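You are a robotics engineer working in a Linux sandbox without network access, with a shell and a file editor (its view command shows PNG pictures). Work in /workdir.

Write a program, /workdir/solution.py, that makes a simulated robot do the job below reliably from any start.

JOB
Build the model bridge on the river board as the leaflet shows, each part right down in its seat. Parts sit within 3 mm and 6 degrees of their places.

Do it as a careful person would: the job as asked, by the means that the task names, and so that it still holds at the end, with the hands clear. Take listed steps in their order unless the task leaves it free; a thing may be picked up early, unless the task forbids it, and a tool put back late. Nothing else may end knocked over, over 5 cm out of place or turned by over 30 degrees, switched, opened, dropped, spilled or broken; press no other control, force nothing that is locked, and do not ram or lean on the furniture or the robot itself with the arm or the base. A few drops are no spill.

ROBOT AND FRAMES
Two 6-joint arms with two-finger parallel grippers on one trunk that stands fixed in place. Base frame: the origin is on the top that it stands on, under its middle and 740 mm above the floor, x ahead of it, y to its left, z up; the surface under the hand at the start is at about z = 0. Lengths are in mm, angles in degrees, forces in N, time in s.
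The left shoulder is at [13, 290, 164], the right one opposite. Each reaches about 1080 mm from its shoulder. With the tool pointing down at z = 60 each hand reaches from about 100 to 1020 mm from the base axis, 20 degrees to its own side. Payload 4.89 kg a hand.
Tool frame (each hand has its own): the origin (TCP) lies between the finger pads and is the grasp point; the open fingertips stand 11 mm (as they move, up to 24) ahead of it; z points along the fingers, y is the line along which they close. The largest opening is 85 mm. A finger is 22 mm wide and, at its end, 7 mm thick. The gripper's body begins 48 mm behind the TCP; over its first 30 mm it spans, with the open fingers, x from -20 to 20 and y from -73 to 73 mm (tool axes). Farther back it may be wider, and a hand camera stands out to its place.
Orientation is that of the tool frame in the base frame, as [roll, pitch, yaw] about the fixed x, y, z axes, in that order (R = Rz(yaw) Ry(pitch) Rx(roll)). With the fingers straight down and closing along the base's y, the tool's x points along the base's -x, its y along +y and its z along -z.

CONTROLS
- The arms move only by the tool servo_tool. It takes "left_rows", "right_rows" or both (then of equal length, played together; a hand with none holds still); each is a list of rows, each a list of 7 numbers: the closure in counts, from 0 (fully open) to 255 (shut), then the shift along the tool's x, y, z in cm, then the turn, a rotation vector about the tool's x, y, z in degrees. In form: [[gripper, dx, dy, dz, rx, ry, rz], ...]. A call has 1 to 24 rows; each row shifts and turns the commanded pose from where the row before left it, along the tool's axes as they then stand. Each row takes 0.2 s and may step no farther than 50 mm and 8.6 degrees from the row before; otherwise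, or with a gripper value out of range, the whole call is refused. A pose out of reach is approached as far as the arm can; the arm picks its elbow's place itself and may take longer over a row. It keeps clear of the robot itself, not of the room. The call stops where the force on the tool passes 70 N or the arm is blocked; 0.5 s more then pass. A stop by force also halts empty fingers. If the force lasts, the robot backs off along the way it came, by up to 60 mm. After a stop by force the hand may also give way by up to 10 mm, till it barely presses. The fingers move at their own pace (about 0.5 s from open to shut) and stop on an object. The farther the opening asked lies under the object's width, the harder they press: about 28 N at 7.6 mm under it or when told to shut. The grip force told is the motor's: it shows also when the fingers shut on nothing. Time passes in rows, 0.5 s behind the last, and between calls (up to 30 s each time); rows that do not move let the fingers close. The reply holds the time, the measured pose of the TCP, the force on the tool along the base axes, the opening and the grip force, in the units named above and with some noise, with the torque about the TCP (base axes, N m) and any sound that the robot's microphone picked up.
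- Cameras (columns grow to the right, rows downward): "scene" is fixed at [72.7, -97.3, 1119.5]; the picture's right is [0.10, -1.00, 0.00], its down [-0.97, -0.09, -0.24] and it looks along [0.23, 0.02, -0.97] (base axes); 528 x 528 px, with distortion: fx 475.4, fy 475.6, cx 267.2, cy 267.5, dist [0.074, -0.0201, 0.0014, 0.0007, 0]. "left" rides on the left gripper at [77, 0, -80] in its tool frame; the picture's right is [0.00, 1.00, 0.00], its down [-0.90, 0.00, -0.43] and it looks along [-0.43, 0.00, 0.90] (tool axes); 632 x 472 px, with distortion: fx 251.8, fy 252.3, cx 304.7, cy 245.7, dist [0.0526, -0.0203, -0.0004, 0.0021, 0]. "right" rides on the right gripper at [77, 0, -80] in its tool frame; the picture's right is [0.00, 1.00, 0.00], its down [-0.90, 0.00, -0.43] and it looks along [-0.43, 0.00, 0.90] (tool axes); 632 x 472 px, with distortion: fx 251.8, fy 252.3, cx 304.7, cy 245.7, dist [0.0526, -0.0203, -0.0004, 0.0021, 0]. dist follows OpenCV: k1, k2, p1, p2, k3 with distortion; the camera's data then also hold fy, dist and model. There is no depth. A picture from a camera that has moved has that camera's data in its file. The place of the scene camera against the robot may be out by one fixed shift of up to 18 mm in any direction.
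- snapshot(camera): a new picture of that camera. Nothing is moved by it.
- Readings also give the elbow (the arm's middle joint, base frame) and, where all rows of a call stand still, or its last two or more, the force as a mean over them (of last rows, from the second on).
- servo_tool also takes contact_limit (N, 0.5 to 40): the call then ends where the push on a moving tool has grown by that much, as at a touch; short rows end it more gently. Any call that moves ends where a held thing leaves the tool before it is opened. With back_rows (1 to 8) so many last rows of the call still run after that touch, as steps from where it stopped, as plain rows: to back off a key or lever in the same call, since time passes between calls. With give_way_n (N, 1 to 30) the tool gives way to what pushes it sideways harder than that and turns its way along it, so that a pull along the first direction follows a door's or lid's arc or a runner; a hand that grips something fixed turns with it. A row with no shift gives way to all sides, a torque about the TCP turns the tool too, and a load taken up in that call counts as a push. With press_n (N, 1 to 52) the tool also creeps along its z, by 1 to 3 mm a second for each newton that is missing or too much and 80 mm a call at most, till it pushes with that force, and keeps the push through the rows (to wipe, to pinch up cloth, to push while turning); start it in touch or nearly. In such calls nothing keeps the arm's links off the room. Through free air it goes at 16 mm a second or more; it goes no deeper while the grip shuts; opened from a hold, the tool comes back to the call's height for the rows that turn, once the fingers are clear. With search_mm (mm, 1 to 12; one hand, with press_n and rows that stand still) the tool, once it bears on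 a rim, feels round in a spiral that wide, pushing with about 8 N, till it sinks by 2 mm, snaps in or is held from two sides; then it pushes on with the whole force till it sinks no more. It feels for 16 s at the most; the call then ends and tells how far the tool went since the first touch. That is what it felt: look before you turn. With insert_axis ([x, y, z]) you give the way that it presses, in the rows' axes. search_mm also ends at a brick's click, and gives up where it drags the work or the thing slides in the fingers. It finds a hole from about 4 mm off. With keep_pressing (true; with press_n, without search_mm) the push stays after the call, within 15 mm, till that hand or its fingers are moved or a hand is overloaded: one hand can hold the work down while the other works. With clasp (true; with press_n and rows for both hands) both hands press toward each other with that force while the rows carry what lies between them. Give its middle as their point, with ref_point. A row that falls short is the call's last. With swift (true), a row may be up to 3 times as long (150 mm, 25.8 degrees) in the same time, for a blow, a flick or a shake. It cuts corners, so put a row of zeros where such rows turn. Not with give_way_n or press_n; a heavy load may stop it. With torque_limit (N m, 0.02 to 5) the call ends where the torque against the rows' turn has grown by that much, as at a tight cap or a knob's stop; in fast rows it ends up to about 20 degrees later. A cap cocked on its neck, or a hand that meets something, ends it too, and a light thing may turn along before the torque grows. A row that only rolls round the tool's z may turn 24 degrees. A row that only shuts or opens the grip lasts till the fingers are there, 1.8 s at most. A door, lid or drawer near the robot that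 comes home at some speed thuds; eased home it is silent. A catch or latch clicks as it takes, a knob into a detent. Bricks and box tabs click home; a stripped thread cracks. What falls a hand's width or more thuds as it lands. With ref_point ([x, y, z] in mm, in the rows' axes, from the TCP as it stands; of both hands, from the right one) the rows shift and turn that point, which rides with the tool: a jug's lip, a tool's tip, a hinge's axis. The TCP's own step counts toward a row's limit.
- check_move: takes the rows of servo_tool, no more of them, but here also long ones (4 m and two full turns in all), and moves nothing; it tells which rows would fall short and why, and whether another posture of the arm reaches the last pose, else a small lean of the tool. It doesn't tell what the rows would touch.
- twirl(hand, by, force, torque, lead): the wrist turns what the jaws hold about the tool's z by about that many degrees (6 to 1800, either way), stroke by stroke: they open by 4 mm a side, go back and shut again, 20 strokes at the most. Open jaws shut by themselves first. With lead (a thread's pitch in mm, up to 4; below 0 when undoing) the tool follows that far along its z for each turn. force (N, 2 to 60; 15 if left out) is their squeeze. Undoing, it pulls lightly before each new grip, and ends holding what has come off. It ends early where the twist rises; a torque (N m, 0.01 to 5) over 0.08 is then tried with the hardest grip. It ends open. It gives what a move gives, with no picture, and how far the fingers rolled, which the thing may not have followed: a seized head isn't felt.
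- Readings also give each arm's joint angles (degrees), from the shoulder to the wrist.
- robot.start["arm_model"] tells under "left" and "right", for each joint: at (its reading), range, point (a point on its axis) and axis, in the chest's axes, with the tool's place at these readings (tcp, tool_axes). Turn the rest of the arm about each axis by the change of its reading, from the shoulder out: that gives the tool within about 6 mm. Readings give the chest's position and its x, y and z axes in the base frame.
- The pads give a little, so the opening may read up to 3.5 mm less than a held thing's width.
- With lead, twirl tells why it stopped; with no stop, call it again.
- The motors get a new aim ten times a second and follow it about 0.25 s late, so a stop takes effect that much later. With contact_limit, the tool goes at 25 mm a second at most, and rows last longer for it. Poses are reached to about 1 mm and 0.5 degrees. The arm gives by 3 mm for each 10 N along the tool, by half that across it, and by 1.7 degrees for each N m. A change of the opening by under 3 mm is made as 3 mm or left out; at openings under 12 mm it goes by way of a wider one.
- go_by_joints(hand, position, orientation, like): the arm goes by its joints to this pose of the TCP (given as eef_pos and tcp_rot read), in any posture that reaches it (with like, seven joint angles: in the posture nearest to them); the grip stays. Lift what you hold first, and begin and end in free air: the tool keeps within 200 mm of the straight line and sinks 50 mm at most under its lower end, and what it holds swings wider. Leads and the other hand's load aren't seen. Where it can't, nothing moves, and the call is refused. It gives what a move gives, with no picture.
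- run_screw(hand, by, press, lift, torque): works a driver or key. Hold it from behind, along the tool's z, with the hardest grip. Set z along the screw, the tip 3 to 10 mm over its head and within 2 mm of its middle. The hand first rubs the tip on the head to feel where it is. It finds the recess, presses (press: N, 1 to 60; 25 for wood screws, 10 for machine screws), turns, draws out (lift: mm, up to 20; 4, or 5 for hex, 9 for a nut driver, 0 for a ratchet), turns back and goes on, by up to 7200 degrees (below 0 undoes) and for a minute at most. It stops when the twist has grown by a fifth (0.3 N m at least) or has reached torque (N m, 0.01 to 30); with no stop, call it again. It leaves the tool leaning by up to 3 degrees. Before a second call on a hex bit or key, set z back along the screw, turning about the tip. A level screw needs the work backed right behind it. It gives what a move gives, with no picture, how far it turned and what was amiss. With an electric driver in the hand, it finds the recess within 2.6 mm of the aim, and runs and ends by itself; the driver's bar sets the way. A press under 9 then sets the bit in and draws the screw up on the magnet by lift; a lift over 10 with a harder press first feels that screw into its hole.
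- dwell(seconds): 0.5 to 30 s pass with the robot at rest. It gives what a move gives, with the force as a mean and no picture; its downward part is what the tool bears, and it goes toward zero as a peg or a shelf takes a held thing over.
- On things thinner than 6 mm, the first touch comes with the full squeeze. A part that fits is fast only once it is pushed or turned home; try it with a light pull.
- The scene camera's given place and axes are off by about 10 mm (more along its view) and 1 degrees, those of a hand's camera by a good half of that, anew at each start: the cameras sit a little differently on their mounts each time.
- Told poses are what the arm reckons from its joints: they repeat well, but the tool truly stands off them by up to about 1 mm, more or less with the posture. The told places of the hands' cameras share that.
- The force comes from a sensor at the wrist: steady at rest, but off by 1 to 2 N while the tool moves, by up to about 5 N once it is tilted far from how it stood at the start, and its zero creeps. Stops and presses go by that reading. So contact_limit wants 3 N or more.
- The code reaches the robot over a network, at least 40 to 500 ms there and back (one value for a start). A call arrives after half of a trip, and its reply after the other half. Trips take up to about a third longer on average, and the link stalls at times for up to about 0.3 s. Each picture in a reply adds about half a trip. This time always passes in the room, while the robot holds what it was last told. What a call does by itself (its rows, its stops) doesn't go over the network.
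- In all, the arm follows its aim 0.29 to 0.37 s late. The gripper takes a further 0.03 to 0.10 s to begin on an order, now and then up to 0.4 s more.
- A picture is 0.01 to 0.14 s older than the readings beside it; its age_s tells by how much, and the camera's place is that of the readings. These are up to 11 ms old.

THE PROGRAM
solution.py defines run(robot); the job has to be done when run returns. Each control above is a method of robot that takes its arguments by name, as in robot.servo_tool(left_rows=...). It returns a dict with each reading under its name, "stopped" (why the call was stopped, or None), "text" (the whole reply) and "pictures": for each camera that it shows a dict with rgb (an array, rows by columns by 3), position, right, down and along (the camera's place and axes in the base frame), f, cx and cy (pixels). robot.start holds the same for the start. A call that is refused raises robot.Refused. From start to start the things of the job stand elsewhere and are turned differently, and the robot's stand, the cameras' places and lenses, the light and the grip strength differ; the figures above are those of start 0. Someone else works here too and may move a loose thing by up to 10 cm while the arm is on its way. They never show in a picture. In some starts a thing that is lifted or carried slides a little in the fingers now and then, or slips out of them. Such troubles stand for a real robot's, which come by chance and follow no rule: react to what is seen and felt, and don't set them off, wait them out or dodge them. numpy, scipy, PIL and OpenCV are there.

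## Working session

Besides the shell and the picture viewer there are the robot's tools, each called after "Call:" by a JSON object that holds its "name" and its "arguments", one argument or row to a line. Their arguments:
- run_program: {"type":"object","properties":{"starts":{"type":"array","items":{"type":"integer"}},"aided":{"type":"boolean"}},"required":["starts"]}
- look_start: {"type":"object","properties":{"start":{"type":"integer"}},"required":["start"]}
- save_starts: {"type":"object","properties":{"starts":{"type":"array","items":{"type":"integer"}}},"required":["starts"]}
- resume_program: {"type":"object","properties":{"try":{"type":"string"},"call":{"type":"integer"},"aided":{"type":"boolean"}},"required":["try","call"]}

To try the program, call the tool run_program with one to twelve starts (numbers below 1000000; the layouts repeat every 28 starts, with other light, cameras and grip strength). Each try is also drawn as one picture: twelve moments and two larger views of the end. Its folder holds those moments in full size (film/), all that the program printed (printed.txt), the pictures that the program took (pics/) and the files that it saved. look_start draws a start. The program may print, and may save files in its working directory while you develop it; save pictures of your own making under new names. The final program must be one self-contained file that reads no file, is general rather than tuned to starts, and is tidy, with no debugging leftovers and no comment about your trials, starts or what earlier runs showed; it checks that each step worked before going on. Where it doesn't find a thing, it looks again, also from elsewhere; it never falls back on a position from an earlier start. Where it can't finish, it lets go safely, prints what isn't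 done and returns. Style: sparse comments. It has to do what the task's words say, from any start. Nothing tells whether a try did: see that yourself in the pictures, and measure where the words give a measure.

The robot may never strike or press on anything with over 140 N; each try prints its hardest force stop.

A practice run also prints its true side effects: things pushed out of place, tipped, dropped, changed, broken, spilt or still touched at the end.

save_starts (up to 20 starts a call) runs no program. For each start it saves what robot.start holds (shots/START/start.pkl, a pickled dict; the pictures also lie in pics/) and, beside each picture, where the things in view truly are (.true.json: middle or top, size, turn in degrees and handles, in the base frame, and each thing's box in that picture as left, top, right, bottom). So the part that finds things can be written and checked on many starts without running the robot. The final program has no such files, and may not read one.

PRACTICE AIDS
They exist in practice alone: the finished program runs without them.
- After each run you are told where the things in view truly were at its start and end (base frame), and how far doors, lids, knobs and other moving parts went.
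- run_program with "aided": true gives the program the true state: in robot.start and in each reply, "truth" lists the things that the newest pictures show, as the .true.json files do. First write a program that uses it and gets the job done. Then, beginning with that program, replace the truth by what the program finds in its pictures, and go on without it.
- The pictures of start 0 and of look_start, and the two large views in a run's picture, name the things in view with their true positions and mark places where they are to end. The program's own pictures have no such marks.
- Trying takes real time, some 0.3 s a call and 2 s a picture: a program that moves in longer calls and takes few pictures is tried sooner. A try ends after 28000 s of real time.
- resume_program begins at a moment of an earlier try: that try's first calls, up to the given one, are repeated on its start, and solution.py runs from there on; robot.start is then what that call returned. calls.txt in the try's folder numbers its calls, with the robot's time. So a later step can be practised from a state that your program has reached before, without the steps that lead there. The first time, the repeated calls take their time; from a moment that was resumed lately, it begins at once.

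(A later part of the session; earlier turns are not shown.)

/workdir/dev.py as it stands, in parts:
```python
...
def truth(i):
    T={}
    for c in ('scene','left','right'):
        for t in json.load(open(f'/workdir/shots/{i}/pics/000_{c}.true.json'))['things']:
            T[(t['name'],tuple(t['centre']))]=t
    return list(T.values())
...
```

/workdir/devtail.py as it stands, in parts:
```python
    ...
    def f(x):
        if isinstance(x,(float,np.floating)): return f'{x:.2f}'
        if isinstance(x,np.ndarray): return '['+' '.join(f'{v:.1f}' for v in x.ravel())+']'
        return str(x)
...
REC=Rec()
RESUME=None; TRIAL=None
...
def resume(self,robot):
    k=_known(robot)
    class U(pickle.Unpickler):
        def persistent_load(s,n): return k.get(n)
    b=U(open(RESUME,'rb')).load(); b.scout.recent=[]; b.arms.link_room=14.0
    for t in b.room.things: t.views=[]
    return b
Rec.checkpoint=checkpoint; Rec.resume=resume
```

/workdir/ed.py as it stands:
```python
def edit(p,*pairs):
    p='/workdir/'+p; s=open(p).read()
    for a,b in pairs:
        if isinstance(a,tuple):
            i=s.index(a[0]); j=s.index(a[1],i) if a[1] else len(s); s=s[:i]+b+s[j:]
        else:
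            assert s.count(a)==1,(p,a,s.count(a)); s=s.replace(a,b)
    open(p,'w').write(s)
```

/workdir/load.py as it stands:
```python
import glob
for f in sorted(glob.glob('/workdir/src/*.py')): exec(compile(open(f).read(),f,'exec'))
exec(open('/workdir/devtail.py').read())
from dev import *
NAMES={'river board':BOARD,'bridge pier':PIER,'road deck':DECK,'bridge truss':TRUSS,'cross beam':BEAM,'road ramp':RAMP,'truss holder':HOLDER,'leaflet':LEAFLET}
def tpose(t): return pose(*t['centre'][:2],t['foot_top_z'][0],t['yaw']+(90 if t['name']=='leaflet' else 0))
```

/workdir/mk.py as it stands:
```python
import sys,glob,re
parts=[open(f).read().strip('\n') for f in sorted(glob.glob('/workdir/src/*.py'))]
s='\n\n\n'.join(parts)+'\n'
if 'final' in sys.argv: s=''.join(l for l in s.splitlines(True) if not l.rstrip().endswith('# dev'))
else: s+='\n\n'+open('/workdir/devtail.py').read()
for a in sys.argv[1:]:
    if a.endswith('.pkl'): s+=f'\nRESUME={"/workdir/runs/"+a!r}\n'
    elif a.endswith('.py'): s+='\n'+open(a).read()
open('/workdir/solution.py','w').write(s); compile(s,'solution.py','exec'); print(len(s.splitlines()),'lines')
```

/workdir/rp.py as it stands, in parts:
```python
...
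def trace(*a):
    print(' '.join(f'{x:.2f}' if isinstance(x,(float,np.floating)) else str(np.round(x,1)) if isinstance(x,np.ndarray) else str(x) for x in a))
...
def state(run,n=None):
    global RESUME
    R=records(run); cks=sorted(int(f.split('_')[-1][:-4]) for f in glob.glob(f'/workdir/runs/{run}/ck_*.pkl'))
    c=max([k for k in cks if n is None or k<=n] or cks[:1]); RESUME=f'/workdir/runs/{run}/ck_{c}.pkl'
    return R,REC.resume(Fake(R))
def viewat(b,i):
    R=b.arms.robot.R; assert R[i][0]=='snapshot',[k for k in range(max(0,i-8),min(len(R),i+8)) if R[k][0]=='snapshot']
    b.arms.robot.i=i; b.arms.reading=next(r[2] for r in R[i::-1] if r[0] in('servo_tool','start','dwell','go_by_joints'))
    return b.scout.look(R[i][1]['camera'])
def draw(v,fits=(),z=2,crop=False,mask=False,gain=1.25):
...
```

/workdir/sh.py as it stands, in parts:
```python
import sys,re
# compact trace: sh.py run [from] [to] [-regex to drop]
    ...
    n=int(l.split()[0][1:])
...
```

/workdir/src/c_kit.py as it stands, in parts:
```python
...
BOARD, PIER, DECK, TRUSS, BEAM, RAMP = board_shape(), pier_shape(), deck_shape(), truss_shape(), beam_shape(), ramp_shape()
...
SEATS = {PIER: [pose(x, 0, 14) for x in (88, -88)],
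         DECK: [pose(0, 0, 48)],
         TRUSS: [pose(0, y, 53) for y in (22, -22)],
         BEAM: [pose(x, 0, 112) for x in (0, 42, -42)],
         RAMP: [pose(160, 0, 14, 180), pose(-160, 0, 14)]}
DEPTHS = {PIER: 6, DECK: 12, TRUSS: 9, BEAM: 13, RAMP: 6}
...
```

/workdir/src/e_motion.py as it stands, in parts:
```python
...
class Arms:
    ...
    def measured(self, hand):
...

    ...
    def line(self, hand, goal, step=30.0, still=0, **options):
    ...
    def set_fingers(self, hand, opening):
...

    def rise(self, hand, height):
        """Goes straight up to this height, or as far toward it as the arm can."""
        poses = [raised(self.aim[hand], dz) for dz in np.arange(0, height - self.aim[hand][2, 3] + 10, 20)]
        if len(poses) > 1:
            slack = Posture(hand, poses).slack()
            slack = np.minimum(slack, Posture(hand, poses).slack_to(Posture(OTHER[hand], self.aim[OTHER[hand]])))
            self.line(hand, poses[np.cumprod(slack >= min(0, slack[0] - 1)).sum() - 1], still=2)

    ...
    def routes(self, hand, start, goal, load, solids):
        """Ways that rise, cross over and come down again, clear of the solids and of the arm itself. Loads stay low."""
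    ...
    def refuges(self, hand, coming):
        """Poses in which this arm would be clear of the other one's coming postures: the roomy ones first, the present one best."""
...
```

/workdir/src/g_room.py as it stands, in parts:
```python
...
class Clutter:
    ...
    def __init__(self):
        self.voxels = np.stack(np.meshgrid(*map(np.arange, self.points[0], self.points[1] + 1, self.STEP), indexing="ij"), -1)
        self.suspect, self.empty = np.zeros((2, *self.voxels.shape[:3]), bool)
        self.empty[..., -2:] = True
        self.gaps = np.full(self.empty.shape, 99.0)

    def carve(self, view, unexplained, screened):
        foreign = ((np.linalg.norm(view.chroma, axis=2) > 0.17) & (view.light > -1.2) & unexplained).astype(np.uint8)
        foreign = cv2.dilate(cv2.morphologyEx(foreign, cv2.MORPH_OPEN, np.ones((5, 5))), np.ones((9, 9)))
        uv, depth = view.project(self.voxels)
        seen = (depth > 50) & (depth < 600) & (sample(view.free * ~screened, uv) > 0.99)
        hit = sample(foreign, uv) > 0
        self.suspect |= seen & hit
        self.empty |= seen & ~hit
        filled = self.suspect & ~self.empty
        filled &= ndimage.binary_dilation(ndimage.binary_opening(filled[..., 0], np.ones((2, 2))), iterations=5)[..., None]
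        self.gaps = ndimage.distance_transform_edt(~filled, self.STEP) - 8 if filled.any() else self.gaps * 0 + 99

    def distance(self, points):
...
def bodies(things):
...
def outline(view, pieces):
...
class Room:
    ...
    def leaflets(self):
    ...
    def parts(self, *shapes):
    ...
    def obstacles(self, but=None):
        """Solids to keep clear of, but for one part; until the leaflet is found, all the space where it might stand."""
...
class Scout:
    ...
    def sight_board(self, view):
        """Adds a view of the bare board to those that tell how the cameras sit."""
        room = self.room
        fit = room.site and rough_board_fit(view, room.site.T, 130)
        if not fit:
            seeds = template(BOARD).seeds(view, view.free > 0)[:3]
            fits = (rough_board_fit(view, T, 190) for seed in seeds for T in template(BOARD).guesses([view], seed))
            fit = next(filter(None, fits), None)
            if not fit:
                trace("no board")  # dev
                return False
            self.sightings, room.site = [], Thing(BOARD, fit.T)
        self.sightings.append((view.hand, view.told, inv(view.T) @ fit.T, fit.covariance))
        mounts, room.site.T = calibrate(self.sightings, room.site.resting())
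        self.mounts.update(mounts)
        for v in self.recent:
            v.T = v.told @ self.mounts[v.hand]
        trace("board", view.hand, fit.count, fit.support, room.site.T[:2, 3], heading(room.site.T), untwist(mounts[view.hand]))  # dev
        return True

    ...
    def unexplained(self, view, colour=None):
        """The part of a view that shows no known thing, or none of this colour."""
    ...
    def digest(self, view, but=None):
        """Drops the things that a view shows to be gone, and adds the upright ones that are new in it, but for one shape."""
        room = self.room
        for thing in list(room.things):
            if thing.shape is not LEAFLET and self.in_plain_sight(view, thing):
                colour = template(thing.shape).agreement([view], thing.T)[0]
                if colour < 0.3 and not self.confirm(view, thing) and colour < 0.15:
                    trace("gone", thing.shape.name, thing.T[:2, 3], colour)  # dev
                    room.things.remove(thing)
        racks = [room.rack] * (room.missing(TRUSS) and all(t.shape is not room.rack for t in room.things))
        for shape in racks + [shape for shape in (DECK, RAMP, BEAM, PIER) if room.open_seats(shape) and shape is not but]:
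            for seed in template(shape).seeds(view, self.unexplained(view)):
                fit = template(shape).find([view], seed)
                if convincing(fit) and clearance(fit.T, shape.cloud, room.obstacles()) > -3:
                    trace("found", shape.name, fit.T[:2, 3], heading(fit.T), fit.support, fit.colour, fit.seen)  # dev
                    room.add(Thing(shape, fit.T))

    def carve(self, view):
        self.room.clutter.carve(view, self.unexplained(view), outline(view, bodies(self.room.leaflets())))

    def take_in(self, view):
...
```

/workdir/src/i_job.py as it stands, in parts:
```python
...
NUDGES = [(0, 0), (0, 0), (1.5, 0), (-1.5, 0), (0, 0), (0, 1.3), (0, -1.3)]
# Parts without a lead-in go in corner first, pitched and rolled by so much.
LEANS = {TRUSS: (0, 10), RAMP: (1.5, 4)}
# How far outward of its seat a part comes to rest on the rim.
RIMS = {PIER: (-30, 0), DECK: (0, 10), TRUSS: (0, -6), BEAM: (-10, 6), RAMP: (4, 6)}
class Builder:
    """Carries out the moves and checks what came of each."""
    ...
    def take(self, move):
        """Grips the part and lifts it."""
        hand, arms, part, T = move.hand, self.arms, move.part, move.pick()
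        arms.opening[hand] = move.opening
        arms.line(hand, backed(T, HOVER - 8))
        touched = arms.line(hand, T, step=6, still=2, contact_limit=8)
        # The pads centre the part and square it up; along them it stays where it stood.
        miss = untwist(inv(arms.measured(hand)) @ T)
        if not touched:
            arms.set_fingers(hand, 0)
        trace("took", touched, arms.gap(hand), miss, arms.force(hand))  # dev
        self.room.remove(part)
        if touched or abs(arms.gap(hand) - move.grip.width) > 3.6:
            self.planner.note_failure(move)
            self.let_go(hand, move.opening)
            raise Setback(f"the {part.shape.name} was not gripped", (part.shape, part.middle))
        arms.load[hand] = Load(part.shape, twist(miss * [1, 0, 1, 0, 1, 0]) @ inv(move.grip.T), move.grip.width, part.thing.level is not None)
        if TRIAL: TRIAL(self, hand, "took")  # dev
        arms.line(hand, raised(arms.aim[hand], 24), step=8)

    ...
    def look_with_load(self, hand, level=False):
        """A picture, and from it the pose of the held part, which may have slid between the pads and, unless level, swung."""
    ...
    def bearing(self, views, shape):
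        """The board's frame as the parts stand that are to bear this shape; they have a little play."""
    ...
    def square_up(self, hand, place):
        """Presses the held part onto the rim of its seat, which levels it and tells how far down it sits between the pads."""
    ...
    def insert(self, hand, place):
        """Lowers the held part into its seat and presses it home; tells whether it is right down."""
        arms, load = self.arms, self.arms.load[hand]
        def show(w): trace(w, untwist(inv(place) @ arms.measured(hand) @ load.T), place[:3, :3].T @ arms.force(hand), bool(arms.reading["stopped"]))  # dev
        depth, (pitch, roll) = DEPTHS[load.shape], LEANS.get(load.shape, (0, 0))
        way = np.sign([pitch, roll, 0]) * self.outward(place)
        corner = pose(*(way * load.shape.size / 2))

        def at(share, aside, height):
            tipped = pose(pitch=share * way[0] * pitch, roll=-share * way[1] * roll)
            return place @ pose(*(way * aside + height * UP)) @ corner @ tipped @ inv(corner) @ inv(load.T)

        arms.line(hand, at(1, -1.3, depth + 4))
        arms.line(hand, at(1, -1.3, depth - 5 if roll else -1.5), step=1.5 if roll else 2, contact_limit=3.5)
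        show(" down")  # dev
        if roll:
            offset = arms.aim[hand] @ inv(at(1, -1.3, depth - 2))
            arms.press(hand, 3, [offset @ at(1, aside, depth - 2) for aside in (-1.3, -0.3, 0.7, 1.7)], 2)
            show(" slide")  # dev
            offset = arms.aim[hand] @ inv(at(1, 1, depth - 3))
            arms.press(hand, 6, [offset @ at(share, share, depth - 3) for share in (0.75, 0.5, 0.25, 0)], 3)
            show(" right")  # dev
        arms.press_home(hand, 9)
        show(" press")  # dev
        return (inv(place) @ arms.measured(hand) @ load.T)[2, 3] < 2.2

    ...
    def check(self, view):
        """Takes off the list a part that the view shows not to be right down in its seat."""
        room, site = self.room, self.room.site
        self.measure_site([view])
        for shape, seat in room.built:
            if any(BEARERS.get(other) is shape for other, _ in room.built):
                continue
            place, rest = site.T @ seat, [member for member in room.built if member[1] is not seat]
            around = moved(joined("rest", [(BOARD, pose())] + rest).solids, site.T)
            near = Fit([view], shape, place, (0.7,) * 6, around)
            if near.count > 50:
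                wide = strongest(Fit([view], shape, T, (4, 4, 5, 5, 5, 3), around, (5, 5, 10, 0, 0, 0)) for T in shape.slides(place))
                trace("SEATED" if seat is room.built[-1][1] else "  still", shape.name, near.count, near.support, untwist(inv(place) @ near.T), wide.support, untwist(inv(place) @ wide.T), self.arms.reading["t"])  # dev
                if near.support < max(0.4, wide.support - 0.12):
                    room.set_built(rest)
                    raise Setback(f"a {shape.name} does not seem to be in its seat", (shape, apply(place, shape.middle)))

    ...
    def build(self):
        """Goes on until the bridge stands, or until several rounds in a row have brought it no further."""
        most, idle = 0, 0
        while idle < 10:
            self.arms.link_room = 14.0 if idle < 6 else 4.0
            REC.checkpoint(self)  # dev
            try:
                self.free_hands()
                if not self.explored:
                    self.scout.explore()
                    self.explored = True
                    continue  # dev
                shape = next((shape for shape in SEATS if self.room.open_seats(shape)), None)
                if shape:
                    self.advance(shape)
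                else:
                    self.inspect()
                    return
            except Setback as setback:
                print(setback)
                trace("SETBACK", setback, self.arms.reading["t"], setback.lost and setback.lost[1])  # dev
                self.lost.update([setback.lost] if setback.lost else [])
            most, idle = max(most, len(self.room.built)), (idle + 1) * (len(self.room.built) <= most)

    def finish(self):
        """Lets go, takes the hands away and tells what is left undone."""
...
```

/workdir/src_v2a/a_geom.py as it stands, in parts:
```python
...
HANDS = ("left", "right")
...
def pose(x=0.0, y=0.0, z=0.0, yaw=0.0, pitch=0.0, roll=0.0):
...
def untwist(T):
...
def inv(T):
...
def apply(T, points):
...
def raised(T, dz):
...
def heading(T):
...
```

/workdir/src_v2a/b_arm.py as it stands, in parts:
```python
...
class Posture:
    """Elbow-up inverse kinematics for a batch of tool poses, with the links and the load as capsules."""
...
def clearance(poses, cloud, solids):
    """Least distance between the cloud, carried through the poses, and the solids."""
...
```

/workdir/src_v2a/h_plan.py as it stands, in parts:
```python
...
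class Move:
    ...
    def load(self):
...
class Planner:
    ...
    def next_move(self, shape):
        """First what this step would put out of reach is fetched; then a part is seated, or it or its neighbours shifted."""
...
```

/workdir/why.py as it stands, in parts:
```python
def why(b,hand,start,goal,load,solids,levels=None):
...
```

```bash
cd /workdir && cat rp.py simplan.py dbg.py | cut -c1-220; python sh.py 016_start5 240 290 '.' | cut -c1-200 | head -70
```

```text
exec(open('/workdir/load.py').read())
def records(run):
    out=[]
    with open(f'/workdir/runs/{run}/rec.pkl','rb') as f:
        while True:
            try: out.append(pickle.load(f))
            except EOFError: return out
import time
def trace(*a):
    print(' '.join(f'{x:.2f}' if isinstance(x,(float,np.floating)) else str(np.round(x,1)) if isinstance(x,np.ndarray) else str(x) for x in a))
class Fake:
    Refused=RuntimeError
    def __init__(s,R): s.R=R; s.start=R[0][2]; s.i=0
    def snapshot(s,camera): return s.R[s.i][2]
def state(run,n=None):
    global RESUME
    R=records(run); cks=sorted(int(f.split('_')[-1][:-4]) for f in glob.glob(f'/workdir/runs/{run}/ck_*.pkl'))
    c=max([k for k in cks if n is None or k<=n] or cks[:1]); RESUME=f'/workdir/runs/{run}/ck_{c}.pkl'
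    return R,REC.resume(Fake(R))
def viewat(b,i):
    R=b.arms.robot.R; assert R[i][0]=='snapshot',[k for k in range(max(0,i-8),min(len(R),i+8)) if R[k][0]=='snapshot']
    b.arms.robot.i=i; b.arms.reading=next(r[2] for r in R[i::-1] if r[0] in('servo_tool','start','dwell','go_by_joints'))
    return b.scout.look(R[i][1]['camera'])
def draw(v,fits=(),z=2,crop=False,mask=False,gain=1.25):
    im=np.clip(cv2.cvtColor(v.rgb,cv2.COLOR_RGB2BGR).astype(np.float32)*gain,0,255)
    if mask: im[...,0]+=60*(1-v.free)
    im=cv2.resize(np.clip(im,0,255).astype(np.uint8),None,fx=z,fy=z,interpolation=cv2.INTER_CUBIC); al=[]
    for f in fits:
        e=Edges(v,f.shape,f.T,getattr(f,'others',[]),5,getattr(f,'held',False)); pl,w=e.matches(np.zeros(7),0.7)
        for p,q in zip(e.uv,w/e.weight):
            c=(0,255,0) if q>0.5 else (0,255,255) if q>0.2 else (255,0,255)
            cv2.circle(im,tuple(np.round(((p+0.5)*z-0.5)*8).astype(int)),8,c,-1,cv2.LINE_AA,3)
        al.append(e.uv)
    if crop and sum(map(len,al)):
        al=np.vstack(al)*z; a=np.maximum(al.min(0)-30,0).astype(int); b=(al.max(0)+30).astype(int); im=im[a[1]:b[1],a[0]:b[0]]
    return im
exec(open('/workdir/rp.py').read())
import sys,io,contextlib
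class Kin:
    Refused=RuntimeError
    def __init__(s,st): s.start={k:v for k,v in st.items() if k!='pictures'}; s.r=dict(s.start); s.rows=0; s.T={h:pose(*st[h+'_eef_pos'],*st[h+'_tcp_rot'][::-1]) for h in HANDS}
    def servo_tool(s,**kw):
        for h in HANDS:
            for r in kw.get(h+'_rows',[]): s.T[h]=s.T[h]@twist(np.array(r[1:])*[10,10,10,1,1,1]); s.rows+=1
            s.r[h+'_eef_pos']=s.T[h][:3,3]; s.r[h+'_tcp_rot']=Rotation.from_matrix(s.T[h][:3,:3]).as_euler('xyz',degrees=True)
        s.r['stopped']=None; return dict(s.r)
    def check_move(s,**kw): return {'text':''}
class Sc:
    def hands(s): return HANDS
def world(i):
    room=Room(); tr=truth(i); trs=[]
    for t in tr:
        sh=NAMES.get(t['name'])
        if sh in (PIER,DECK,BEAM,RAMP): room.add(Thing(sh,tpose(t)))
        if sh is BOARD: room.site=Thing(BOARD,tpose(t))
        if sh is LEAFLET: room.things.append(Thing(LEAFLET,pose(*t['centre'][:2],0,wrap(t['yaw']+90,180))))
        if sh is TRUSS: trs.append(tpose(t))
    room.add(Thing(RACK,pose(*np.mean([T[:2,3] for T in trs],0),0,heading(trs[0]))))
    if not room.leaflets(): room.things.append(Thing(LEAFLET,pose(room.site.T[0,3]+335,room.site.T[1,3])))
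    rng=np.random.default_rng(i)
    for sh in (PIER,BEAM,RAMP):
        while room.missing(sh):
            T=pose(rng.uniform(60,450),room.site.T[1,3]+(1 if sh is PIER else -1)*rng.uniform(150,480),0,rng.uniform(0,360))
            if clearance(T,sh.cloud,[s for s in room.obstacles() if s is not TABLE])>35 and min(np.linalg.norm((T[:3,3]-S)[:2]) for S in SHOULDER.values())>140: room.add(Thing(sh,T))
    arms=Arms(Kin(start(i)),room)
    for h in HANDS: arms.rise(h,325)
    return room,arms,Planner(room,arms,Sc())
def execute(room,arms,m):
    h=m.hand
    free=arms.make_way(OTHER[h],m.course,False)
    if not(free and arms.travel(h,backed(m.pick(),HOVER),then=[m.pick()])): return 'NOREACH'+str(free)
    arms.line(h,m.pick()); room.remove(m.part); load=arms.load[h]=m.load(); arms.line(h,raised(arms.aim[h],24))
    ok=any(arms.travel(h,s,then=[m.target@inv(load.T)]) for s in m.stops(load,arms.aim[h],room,room.obstacles()))
    if not ok: return 'NOCARRY'
    arms.line(h,m.target@inv(load.T)); arms.load[h]=None
    if m.seat is None: room.add(Thing(load.shape,m.target))
    else: room.set_built(room.built+[(load.shape,m.seat)])
    arms.line(h,backed(arms.aim[h],HOVER))
def play(room,arms,pl,verbose=False):
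    out=[]
    for _ in range(18):
        sh=next((s for s in SEATS if room.open_seats(s)),None)
        if not sh: return out+['DONE']
        t=time.time()
        with contextlib.redirect_stdout(sys.stdout if verbose else io.StringIO()): m=pl.next_move(sh)
        if not m: return out+['NOMOVE '+sh.name+f'({time.time()-t:.0f}s)']
        r=execute(room,arms,m); t=time.time()-t
        out.append(f"{m.part.shape.name[0]}{m.hand[0].upper()}{m.cost:.0f}"+('' if m.seat is not None else f'>{m.target[:2,3].round()}l{lean(m.target):.0f}')+(f'({t:.0f}s)' if t>3 else ''))
        if r: return out+[r]
    return out
if __name__=='__main__':
    for i in [int(a) for a in sys.argv[1:] if a.isdigit()] or range(28):
        room,arms,pl=world(i); t=time.time()
        print(i,{s.name:len(room.parts(s)) for s in SEATS if room.missing(s)} or '',' '.join(play(room,arms,pl,'v' in sys.argv)),f'{time.time()-t:.0f}s rows',arms.robot.rows,flush=True)
exec(open('/workdir/simplan.py').read().split("if __name__")[0])
def upto(i,n):
    room,arms,pl=world(i)
    for k in range(n):
        sh=next((s for s in SEATS if room.open_seats(s)),None)
        with contextlib.redirect_stdout(io.StringIO()): m=pl.next_move(sh)
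        execute(room,arms,m)
    return room,arms,pl
#240  held 107 0.69 30.86 [0 -0.2 0.2 -0.1 -0.1 0] 0.72 33.04 [0.1 -1.3 1.2 -0.5 -0.2 0.1]
#240  site 1505 0.62 [0 0 -0.2 0 0 0]
#240  bearers 336 0.57 [0.3 0.2 0.2 0.1 -0.1 0.3]
#242  down [0.3 0.2 -1.0 -0.2 0 0.1] [0.1 0.4 1.5] True
#243  press [0.3 -0.1 -1.2 -0.1 0 0.1] [1.5 0.5 7.6] False
#246  site 1003 0.63 [0.2 0.2 -0.4 0 0.1 0]
#246   still beam 119 0.84 [0.2 -0.1 0.2 0.3 0.1 0.5] 0.85 [1.4 -0.9 2.1 0.3 0.3 0.6] 406.30
#246 SEATED beam 124 0.67 [0 -0.4 0.3 0.1 -0.2 0.3] 0.72 [-0.1 -1.6 2.1 -1.9 0.2 0.4] 406.30
#246 CHECKPOINT
#246   chart beam left 2.90 True True 18
#246 move beam left 2.90 [74.5 -280.7 29.8] 291.46 9.92 30 to [140.0 68.1 112.3] True
#251 confirm beam 0.93 1.00 1.00 216 [-0.7 -0.1 0.1 -0.1 -0.2 -0.5]
#254 took False 9.90 [0.3 0.1 -0.2 -0.2 -0.1 0.1] [-0.6 0 1.2]
#258  held 111 0.83 42.71 [0.1 0.6 0 0.4 -0.3 -0.1] 0.84 42.67 [0.1 0.5 -0.1 0.4 -0.4 0]
#258  site 921 0.62 [0.1 1.0 0.2 0.3 0 0]
#258  bearers 242 0.62 [-0.2 0.5 0.3 0.1 0 0.4]
#261  held 110 0.75 36.08 [0.1 0 0.1 -0.1 0 0] 0.77 37.47 [0 0.4 0.4 0.1 0 0.1]
#261  site 1807 0.59 [0.2 -0.2 -0.2 0 0 -0.1]
#261  bearers 385 0.52 [-0.3 0.7 0.7 0.1 -0.1 0.4]
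#263  down [-0.2 -0.5 -0.7 0 0.2 -0.1] [0.4 0.9 -0.3] False
#264  press [-0.5 -0.7 -1.0 0.1 0.2 -0.1] [2.6 1.0 8.0] False
#267  site 1262 0.57 [-0.3 0.1 0 0.1 -0.3 0]
#267   still beam 163 0.72 [0.2 0.6 0.3 0.6 0.8 0.3] 0.72 [0.6 1.4 1.4 1.2 0.6 0.1] 440.00
#267   still beam 163 0.76 [0.2 0.2 0 0.8 -0.2 0.6] 0.76 [0.1 0.5 0.4 1.1 -0.2 0.7] 440.00
#267 SEATED beam 124 0.68 [-0.2 0.4 0 0.7 0.2 0.5] 0.67 [-0.3 1.1 0.9 1.1 0.4 0.5] 440.00
#267 CHECKPOINT
#267   chart ramp right 1.60 True False False
#267   chart ramp left 2.16 True True 21
#267 move ramp left 2.16 [235.5 -221.2 33.5] 351.73 0.37 64 to [138.7 -92.3 14.1] True
#270 confirm ramp 0.58 0.78 1.00 210 [-0.6 -0.2 -0.1 0.4 0.2 0.4]
#270 found ramp [220.7 -219.6] -7.95 0.62 0.76 1.00
#273 took False 44.10 [0.1 -0.3 -0.1 -0.2 0.2 0] [-1.2 -0.5 0.3]
#277  held 192 0.60 39.32 [0.4 0.3 0 0.2 -1.2 -0.1] 0.58 40.12 [0.1 0.4 -0.3 0.2 0.1 -0.1]
#277  site 66 0.84 [-0.4 0 0.3 -0.1 0.4 0.2]
#280  held 192 0.62 41.84 [0.1 0 -0.1 0 0 0] 0.62 42.46 [0.1 0.1 -0.2 0.1 -0.1 0]
#280  site 126 0.81 [-0.1 0 -0.7 0.1 -0.1 -0.3]
#282  down [0.9 -1.8 5.1 -4.1 -1.2 -0.1] [1.6 1.0 0.7] True
#283  slide [-0.2 1.3 6.2 -4.1 -1.8 -0.1] [6.3 -0.8 4.1] False
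#284  right [-0.8 0.2 1.6 0.1 0.3 0] [0.8 0.2 2.7] False
#285  press [-0.8 0.3 1.5 0.2 0.2 0] [2.2 0.3 7.6] False
#288  site 498 0.65 [-0.1 0.1 0.8 -0.1 -0.1 0]
#288 SEATED ramp 192 0.69 [-0.7 -0.1 1.5 -0.4 0.7 -0.1] 0.69 [-1.3 -3.7 2.3 -7.4 1.5 -2.5] 492.90
#288 CHECKPOINT
#288   chart ramp right 2.05 False False False
#288   chart ramp right 2.56 False False False
#288   chart ramp left 2.71 True True 15
#288 move ramp left 2.71 [343.1 -359.6 34.1] 237.35 9.90 64 to [140.9 227.2 14.3] True
#288 SETBACK the left hand found no way to the ramp 492.90 None
#288 CHECKPOINT
#288   chart ramp right 2.05 False False False
#288   chart ramp right 2.56 False False False
#288   chart ramp right 4.08 False False False
#288   chart ramp right 4.41 False False False
#288   chart ramp left 8.21 True True 15
#288 move ramp left 8.21 [343.1 -359.6 34.1] 237.35 9.90 64 to [140.9 227.2 14.3] True
#288 SETBACK the left hand found no way to the ramp 492.90 None
#288 CHECKPOINT
#288   chart ramp right 2.05 False False False
#288   chart ramp right 2.56 False False False
#288   chart ramp right 4.08 False False False
#288   chart ramp right 4.41 False False False
#288   chart ramp left 13.71 True True 15
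#288 move ramp left 13.71 [343.1 -359.6 34.1] 237.35 9.90 64 to [140.9 227.2 14.3] True
#288 SETBACK the left hand found no way to the ramp 492.90 None
#288 CHECKPOINT
#288   chart ramp right 2.05 False False False
#288   chart ramp right 2.56 False False False
#288   chart ramp right 4.08 False False False
#288   chart ramp right 4.41 False False False
#288   chart ramp left 19.21 True True 15
```

```bash
cd /workdir && export OMP_NUM_THREADS=1 OPENBLAS_NUM_THREADS=1 && python mk.py && cat > e.py <<'E'
exec(open('rp.py').read()); exec(open('why.py').read())
R,b=state('016_start5',288)
a=b.arms
for h in HANDS: trace(h,a.aim[h][:3,3],heading(a.aim[h]),Posture(h,a.aim[h]).pan,Posture(h,a.aim[h]).roll)
for t in b.room.things: trace(t.shape.name,t.T[:3,3],heading(t.T))
a.link_room=14
m=b.planner.next_move(RAMP)
ref=a.refuges('right',m.course)
for T in ref[:8]:
    trace('ref',T[:3,3],Posture('right',T).pan,T is a.aim['right'],len(list(itertools.islice(a.routes('right',a.aim['right'],T,None,b.room.obstacles()),3))))
why(b,'right',a.aim['right'],ref[0],None,b.room.obstacles(),[120])
c=b.room.clutter; f=c.gaps<0; trace(f.sum()); lab,n=ndimage.label(f)
for i in range(1,n+1): v=c.voxels[lab==i]; trace(v.min(0),v.max(0),len(v))
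E
python e.py
```

```text
2169 lines
left [137.9 -78.9 106.7] -90.30 [-65.7] [155.4]
right [ 259.7 -766.6  379.5] 120.00 [-79.6] [19.6]
leaflet [458.5  55.2   0.1] 0.36
ramp [ 351.5 -346.    -1. ] -122.59
rack [284.7  56.9   0.2] 69.88
ramp [ 220.7 -219.6    0.8] -7.95
  chart ramp right 2.05 False False False
  chart ramp right 2.56 False False False
  chart ramp right 4.08 False False False
  chart ramp right 4.41 False False False
  chart ramp left 35.71 True True 15
ref [ 366.4 -162.9  500. ] [20.4] False 0
ref [ 289.8 -227.2  500. ] [13.5] False 0
ref [ 112.1 -124.6  500. ] [53.5] False 0
ref [ -90.  -160.2  380. ] [93.5] False 0
ref [ -90.  -160.2  500. ] [93.5] False 0
ref [-315.9 -283.2  380. ] [140.4] False 0
ref [-315.9 -283.2  500. ] [140.4] False 0
ref [-221.9 -317.4  380. ] [133.5] False 0
ends slack [45.6 45.6] pan [-79.6  20.4] roll [19.6 19.6] link [40.   6.4] margin 40.00 40.00 low [368.5 489.1]
120 2 False slack 45.64 0 15 roll 3.74 link 6.41 cl 40.00
120 2 True slack 45.64 0 17 roll 0.00 link 6.41 cl 40.00
120 3 False slack 45.64 0 17 roll 1.19 link 6.41 cl 40.00
120 3 True slack 45.64 0 17 roll 0.00 link 6.41 cl 40.00
120 3 False slack 45.64 0 19 roll 2.27 link -51.90 cl -41.47
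120 3 True slack 45.64 0 21 roll 0.59 link -51.90 cl -41.47
120 3 False slack 45.64 0 15 roll 2.23 link 6.41 cl 40.00
120 3 True slack 45.64 0 16 roll 0.66 link 6.41 cl 40.00
detours 20
472
[   0. -312.  100.] [  12. -300.  100.] 3
[  0. 516.   4.] [228. 876.  76.] 393
[  48. -324.    4.] [  72. -240.  100.] 23
[  72. -588.    4.] [ 180. -480.   28.] 48
[  84. -288.   28.] [  84. -288.   28.] 1
[ 168. -528.    4.] [ 180. -528.   28.] 4
```

```bash
cd /workdir && export OMP_NUM_THREADS=1 OPENBLAS_NUM_THREADS=1 && cat > e.py <<'E'
exec(open('rp.py').read())
R,b=state('016_start5',246)
c=b.room.clutter; f=(c.suspect&~c.empty)[...,0]; o=ndimage.binary_opening(f,np.ones((2,2)))
lab,n=ndimage.label(o)
for i in range(1,n+1): v=c.voxels[:,:,0][lab==i]; trace(v.min(0),v.max(0),len(v))
for t in b.room.things: trace(t.shape.name,t.T[:3,3],heading(t.T))
for t in truth(5): print(t['name'],t['centre'],t.get('size'))
E
python e.py; python sh.py 016_start5 0 60 'found|gone|exam' | cut -c1-120
```

```text
[  0. 576.   4.] [204. 876.   4.] 152
[  72. -588.    4.] [ 132. -528.    4.] 22
[ 132. -528.    4.] [ 156. -504.    4.] 7
[ 156. -564.    4.] [ 168. -552.    4.] 4
leaflet [458.5  55.2   0.1] 0.36
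ramp [ 351.5 -346.    -1. ] -122.59
ramp [ 221.7 -219.4    0. ] -8.27
beam [  75.4 -283.     0.1] 21.43
rack [284.7  56.9   0.2] 69.88
river board [140.0, 68.0, 10.0] [450.0, 110.0, 20.0]
bridge pier [307.0, 236.0, 23.0] [24.0, 56.0, 46.0]
road ramp [221.0, -219.0, 24.0] [110.0, 44.0, 48.0]
bridge pier [-82.0, 80.0, 23.0] [24.0, 56.0, 46.0]
road ramp [350.0, -345.0, 24.0] [110.0, 44.0, 48.0]
road deck [218.0, 410.0, 7.0] [206.0, 58.0, 14.0]
bridge truss [264.0, 65.0, 48.0] [168.0, 6.0, 72.0]
bridge truss [306.0, 50.0, 48.0] [168.0, 6.0, 72.0]
cross beam [244.0, 239.0, 10.0] [10.0, 62.0, 20.0]
cross beam [376.0, -234.0, 10.0] [10.0, 62.0, 20.0]
leaflet [457.0, 51.0, 133.0] [420.0, 193.0, 265.0]
truss holder [285.0, 57.0, 13.0] [110.0, 76.0, 26.0]
#30 found rack [284.8 57.5] 70.02 0.65 0.50 1.00
#30 found deck [216.3 409.8] 137.45 0.70 0.68 0.64
#30 found ramp [351.5 -346.0] -122.59 0.69 0.79 1.00
#30 found ramp [221.7 -219.4] -8.27 0.73 0.82 1.00
#30 found beam [376.5 -234.5] 87.87 0.73 0.92 1.00
#30 found beam [243.5 239.9] 48.42 0.71 0.98 1.00
#30 found pier [306.4 236.3] 21.07 0.58 0.93 1.00
#30 found pier [-82.3 79.0] 45.17 0.69 0.93 1.00
#30 found beam [75.4 -283.0] 21.43 0.77 0.89 0.80
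#35 found pier [307.1 235.9] 20.93 0.59 0.81 1.00
```

```bash
cd /workdir && export OMP_NUM_THREADS=1 OPENBLAS_NUM_THREADS=1 && cat > e.py <<'E'
exec(open('rp.py').read())
def rep(c):
    f=(c.suspect&~c.empty)[...,0]; o=ndimage.binary_opening(f,np.ones((2,2)))
    lab,n=ndimage.label(o)
    for i in range(1,n+1): v=c.voxels[:,:,0][lab==i]; trace(v.min(0),v.max(0),len(v))
ims=[]
for n,i in ((246,251),(267,270)):
    R,b=state('016_start5',n); print(n); rep(b.room.clutter)
    v=viewat(b,i); un=b.scout.unexplained(v)
    foreign=((np.linalg.norm(v.chroma, axis=2) > 0.17) & (v.light > -1.2) & un).astype(np.uint8)
    foreign=cv2.morphologyEx(foreign, cv2.MORPH_OPEN, np.ones((5, 5)))
    im=draw(v,z=1); im[foreign>0]=(255,0,255); ims.append(im)
    b.scout.carve(v); print('after'); rep(b.room.clutter)
cv2.imwrite('v/a.png',np.hstack(ims))
E
python e.py
```

```text
246
[  0. 576.   4.] [204. 876.   4.] 152
[  72. -588.    4.] [ 132. -528.    4.] 22
[ 132. -528.    4.] [ 156. -504.    4.] 7
[ 156. -564.    4.] [ 168. -552.    4.] 4
after
[  0. 576.   4.] [204. 876.   4.] 152
[  48. -312.    4.] [  60. -300.    4.] 4
[  72. -588.    4.] [ 132. -528.    4.] 22
[ 132. -528.    4.] [ 156. -504.    4.] 7
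[ 156. -564.    4.] [ 168. -552.    4.] 4
267
[  0. 576.   4.] [204. 876.   4.] 152
[  48. -312.    4.] [  60. -300.    4.] 4
[  72. -588.    4.] [ 132. -528.    4.] 22
[ 132. -528.    4.] [ 156. -504.    4.] 7
[ 156. -564.    4.] [ 168. -552.    4.] 4
after
[  0. 576.   4.] [204. 876.   4.] 152
[  48. -312.    4.] [  60. -300.    4.] 4
[  72. -588.    4.] [ 132. -528.    4.] 22
[ 132. -528.    4.] [ 156. -504.    4.] 7
[ 156. -564.    4.] [ 168. -552.    4.] 4
```

View /workdir/v/a.png

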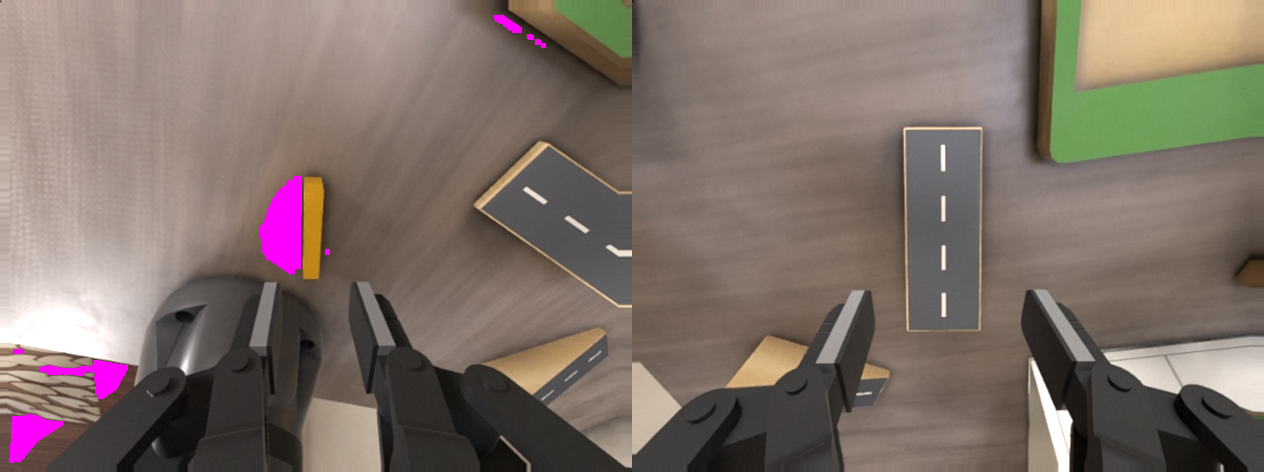

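```bash
cd /workdir && cp -r src src_v2b && cat > e.py <<'E'
from ed import edit
edit('src/g_room.py',
("""        self.empty[..., -2:] = True
""","""        self.empty[..., -2:], self.tinted = True, self.empty[..., 0].copy()
"""),
("""    def carve(self, view, unexplained, screened):
""","""    def carve(self, view, unexplained, screened, parts):
        \"\"\"Colour next to a part may be just its glow on the table, so clutter needs a footing farther off.\"\"\"
        for body in parts:
            self.tinted |= body.distance(self.voxels[:, :, 0]) < 30
"""),
("""ndimage.binary_opening(filled[..., 0], np.ones((2, 2)))""","""ndimage.binary_opening(filled[..., 0] & ~self.tinted, np.ones((2, 2)))"""),
("""        self.room.clutter.carve(view, self.unexplained(view), outline(view, bodies(self.room.leaflets())))
""","""        room = self.room
        room.clutter.carve(view, self.unexplained(view), outline(view, bodies(room.leaflets())), bodies(room.parts(*SEATS)))
"""),
("clearance(fit.T, shape.cloud, room.obstacles()) > -3","clearance(fit.T, np.r_[shape.cloud, [shape.middle]], room.obstacles()) > -3"),
)
edit('src/e_motion.py',
("""    def rise(self, hand, height):""","""    def grip(self, hand, width):
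        \"\"\"Shuts the fingers; on wide things by steps, since there the tips move forward as well and would strike.\"\"\"
        for opening in [width + 4, width - 3] * (width > 30) + [0]:
            self.set_fingers(hand, opening)

    def rise(self, hand, height):"""))
edit('src/i_job.py',
("""# Parts without a lead-in go in corner first, pitched and rolled by so much.
LEANS = {TRUSS: (0, 10), RAMP: (1.5, 4)}
""","""# Parts without a lead-in go in corner first: pitched and rolled by so much, and so far inside the seat's walls.
LEANS = {TRUSS: (0, 10, 1.3), RAMP: (4, 6, 2.2)}
"""),
("            arms.set_fingers(hand, 0)\n","            arms.grip(hand, move.grip.width)\n"),
("depth, (pitch, roll) = DEPTHS[load.shape], LEANS.get(load.shape, (0, 0))","depth, (pitch, roll, inside) = DEPTHS[load.shape], LEANS.get(load.shape, (0, 0, 0))"),
("arms.line(hand, at(1, -1.3, depth + 4))","arms.line(hand, at(1, -inside, depth + 4))"),
("at(1, -1.3, depth - 5 if roll else -1.5)","at(1, -inside, depth - 5 if roll else -1.5)"),
("inv(at(1, -1.3, depth - 2))","inv(at(1, -inside, depth - 2))"),
("for aside in (-1.3, -0.3, 0.7, 1.7)]","for aside in np.linspace(-inside, 1.7, 4)]"),
("""                if near.support < max(0.4, wide.support - 0.12):
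""","""                rise = apply(inv(place) @ near.T, shape.hull.points)[:, 2] - shape.hull.points[:, 2]
                trace("  rise", shape.name, rise.max(), rise.min())  # dev
                if near.support < max(0.4, wide.support - 0.12) or rise.max() > 3.6:
"""),
("while idle < 10:","while idle < 12:"),
("if idle < 6 else","if idle < 4 else"),
)
E
python e.py; grep -n "tinted" src/*.py | head -3
```

```text
src/g_room.py:42:        self.empty[..., -2:], self.tinted = True, self.empty[..., 0].copy()
src/g_room.py:48:            self.tinted |= body.distance(self.voxels[:, :, 0]) < 30
src/g_room.py:57:        filled &= ndimage.binary_dilation(ndimage.binary_opening(filled[..., 0] & ~self.tinted, np.ones((2, 2))), iterations=5)[..., None]
```

```bash
cd /workdir && python - <<'E'
from ed import edit
edit('src/g_room.py',("""        self.empty[..., -2:], self.tinted = True, self.empty[..., 0].copy()
""","""        self.empty[..., -2:] = True
        self.tinted = np.zeros(self.voxels.shape[:2], bool)
"""))
edit('devtail.py',("    for t in b.room.things: t.views=[]\n","    for t in b.room.things: t.views=[]\n    if not hasattr(b.room.clutter,'tinted'): b.room.clutter.tinted=np.zeros(b.room.clutter.voxels.shape[:2],bool)\n"))
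E
cat tr_slide.py | head -30
cat > tr_ramp.py <<'E'
_put=Builder.put
def put(self,move):
    hand, arms, load = move.hand, self.arms, self.arms.load[move.hand]
    if load.shape is not RAMP: return _put(self,move)
    shape, depth, seat = load.shape, DEPTHS[load.shape], move.seat
    first = self.look_with_load(hand)
    place = self.bearing([first], shape) @ seat
    arms.line(hand, raised(place @ inv(load.T), depth + 30))
    for k,(dx,dy,dp) in enumerate([(0,0,0),(-1.5,0,0),(1.5,0,0),(0,1.5,0),(0,-1.5,0),(0,0,2),(0,0,-2),(-2.5,0,0),(2.5,0,0),(-1,1,2),(1,-1,-2),(0,0,0)]):
        if k: self.square_up(hand, place)
        arms.line(hand, raised(place @ inv(load.T), depth + 7), step=5, still=2)
        place = self.bearing([first, self.look_with_load(hand, k>0)], shape) @ seat
        ok=self.insert(hand, place@pose(dx,dy,0,pitch=dp))
        trace('RESULT',dx,dy,dp,ok,untwist(inv(place) @ arms.measured(hand) @ load.T))
        arms.line(hand, raised(arms.aim[hand], 12), step=4)
    _put(self,move)
Builder.put=put
_co=Builder.carry_out
def co(self,move):
    _co(self,move)
    if move.part.shape is RAMP: raise SystemExit
Builder.carry_out=co
_run=run
def run(robot):
    try: _run(robot)
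    except SystemExit: pass
E
python mk.py 016_start5/ck_267.pkl tr_ramp.py
```

```text
_rng=np.random.default_rng(5)
def TRIAL(b,hand,when):
    load=b.arms.load[hand]
    if when=='took':
        a=_rng.choice([-1,1])*_rng.uniform(8,20)*(_rng.random()<0.75); d=_rng.uniform(0,6)
        T=b.arms.aim[hand]; P=T@load.T
        P=raised(turned(P,a*T[:3,1],apply(T,[0,0,10])),d); b.true=load.T; load.T=inv(T)@P
        trace('FAKE SLIDE',load.shape.name,untwist(inv(load.T)@b.true))
2211 lines
```

Call:
{"name": "resume_program", "arguments": {
  "try": "016_start5",
  "call": 267
}}

```text
start 5: the program crashed; ended at 440 s after 0 calls; force stops 0; side effects: none; picture: runs/017_start5/film.png
truly, at the start (base frame, mm): river board middle [140.0, 68.0, 10.0], turned -91.0 degrees; bridge pier middle [307.0, 236.0, 23.0], turned 21.0 degrees; road ramp middle [221.0, -219.0, 24.0], turned -8.0 degrees; bridge pier middle [-82.0, 80.0, 23.0], turned -135.0 degrees; road ramp middle [350.0, -345.0, 24.0], turned -122.0 degrees; road deck middle [218.0, 410.0, 7.0], turned -43.0 degrees; bridge truss middle [264.0, 65.0, 48.0], turned -110.0 degrees; bridge truss middle [306.0, 50.0, 48.0], turned -110.0 degrees; cross beam middle [244.0, 239.0, 10.0], turned 49.0 degrees; cross beam middle [376.0, -234.0, 10.0], turned -92.0 degrees; leaflet middle [457.0, 51.0, 133.0], turned -90.0 degrees; truss holder middle [285.0, 57.0, 13.0], turned -110.0 degrees
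truly, at the end (base frame, mm): river board middle [140.0, 68.0, 10.0], turned -91.0 degrees; bridge pier middle [141.0, 156.0, 37.0], turned 90.0 degrees; road ramp middle [221.0, -219.0, 24.0], turned -8.0 degrees; bridge pier middle [140.0, -20.0, 37.0], turned 90.0 degrees; road ramp middle [350.0, -345.0, 24.0], turned -122.0 degrees; road deck middle [140.0, 68.0, 55.0], turned 90.0 degrees; bridge truss middle [162.0, 68.0, 89.0], turned -90.0 degrees; bridge truss middle [118.0, 68.0, 89.0], turned -90.0 degrees; cross beam middle [140.0, 110.0, 122.0], turned 90.0 degrees; cross beam middle [140.0, 67.0, 122.0], turned 90.0 degrees; cross beam middle [139.0, 26.0, 122.0], turned -90.0 degrees; truss holder middle [285.0, 57.0, 13.0], turned -110.0 degrees; leaflet middle [457.0, 51.0, 133.0], turned -90.0 degrees
Traceback (most recent call last):
  File "solution.py", line 2210, in run
    try: _run(robot)
         ~~~~^^^^^^^
  File "solution.py", line 2123, in run
    builder = Builder(robot)
  File "solution.py", line 1837, in __init__
    self.scout = Scout(robot, self.room, self.arms)
                 ~~~~~^^^^^^^^^^^^^^^^^^^^^^^^^^^^^
  File "solution.py", line 1356, in __init__
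    self.told = {h: inv(arms.measured(h)) @ told_place(robot.start["pictures"][h]) for h in HANDS}
                                                       ~~~~~~~~~~~~~~~~~~~~~~~^^^
KeyError: 'right'
```

```bash
cd /workdir && python - <<'E'
from ed import edit
edit('src/i_job.py',("""    builder = Builder(robot)
    if RESUME: builder = REC.resume(robot)  # dev
""","""    if RESUME: builder = REC.resume(robot); builder.build(); return builder.finish()  # dev
    builder = Builder(robot)
"""))
E
python mk.py 016_start5/ck_267.pkl tr_ramp.py
```

```text
2211 lines
```

Call:
{"name": "resume_program", "arguments": {
  "try": "016_start5",
  "call": 267
}}

```text
start 5: the program ran to its end; ended at 1577 s after 705 calls; force stops 0; side effects: none; picture: runs/018_start5/film.png
truly, at the start (base frame, mm): river board middle [140.0, 68.0, 10.0], turned -91.0 degrees; bridge pier middle [307.0, 236.0, 23.0], turned 21.0 degrees; road ramp middle [221.0, -219.0, 24.0], turned -8.0 degrees; bridge pier middle [-82.0, 80.0, 23.0], turned -135.0 degrees; road ramp middle [350.0, -345.0, 24.0], turned -122.0 degrees; road deck middle [218.0, 410.0, 7.0], turned -43.0 degrees; bridge truss middle [264.0, 65.0, 48.0], turned -110.0 degrees; bridge truss middle [306.0, 50.0, 48.0], turned -110.0 degrees; cross beam middle [244.0, 239.0, 10.0], turned 49.0 degrees; cross beam middle [376.0, -234.0, 10.0], turned -92.0 degrees; leaflet middle [457.0, 51.0, 133.0], turned -90.0 degrees; truss holder middle [285.0, 57.0, 13.0], turned -110.0 degrees
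truly, at the end (base frame, mm): river board middle [134.0, 60.0, 10.0], turned -93.0 degrees; bridge pier middle [138.0, 148.0, 37.0], turned 87.0 degrees; road ramp middle [129.0, -100.0, 41.0], turned 87.0 degrees; bridge pier middle [130.0, -28.0, 37.0], turned 87.0 degrees; road ramp middle [281.0, 241.0, 24.0], turned -90.0 degrees; road deck middle [134.0, 61.0, 55.0], turned 87.0 degrees; bridge truss middle [156.0, 60.0, 89.0], turned -93.0 degrees; bridge truss middle [112.0, 62.0, 89.0], turned -93.0 degrees; cross beam middle [136.0, 103.0, 122.0], turned 87.0 degrees; cross beam middle [134.0, 61.0, 122.0], turned 87.0 degrees; cross beam middle [132.0, 19.0, 122.0], turned -93.0 degrees; truss holder middle [285.0, 57.0, 13.0], turned -110.0 degrees; leaflet middle [457.0, 51.0, 133.0], turned -90.0 degrees
the ramp would not go into its seat
the left hand found no way to the ramp
the left hand found no way to the ramp
the left hand found no way to the ramp
the left hand found no way to the ramp
the ramp would not go into its seat
the ramp is no longer where it was
the ramp would not go into its seat
```

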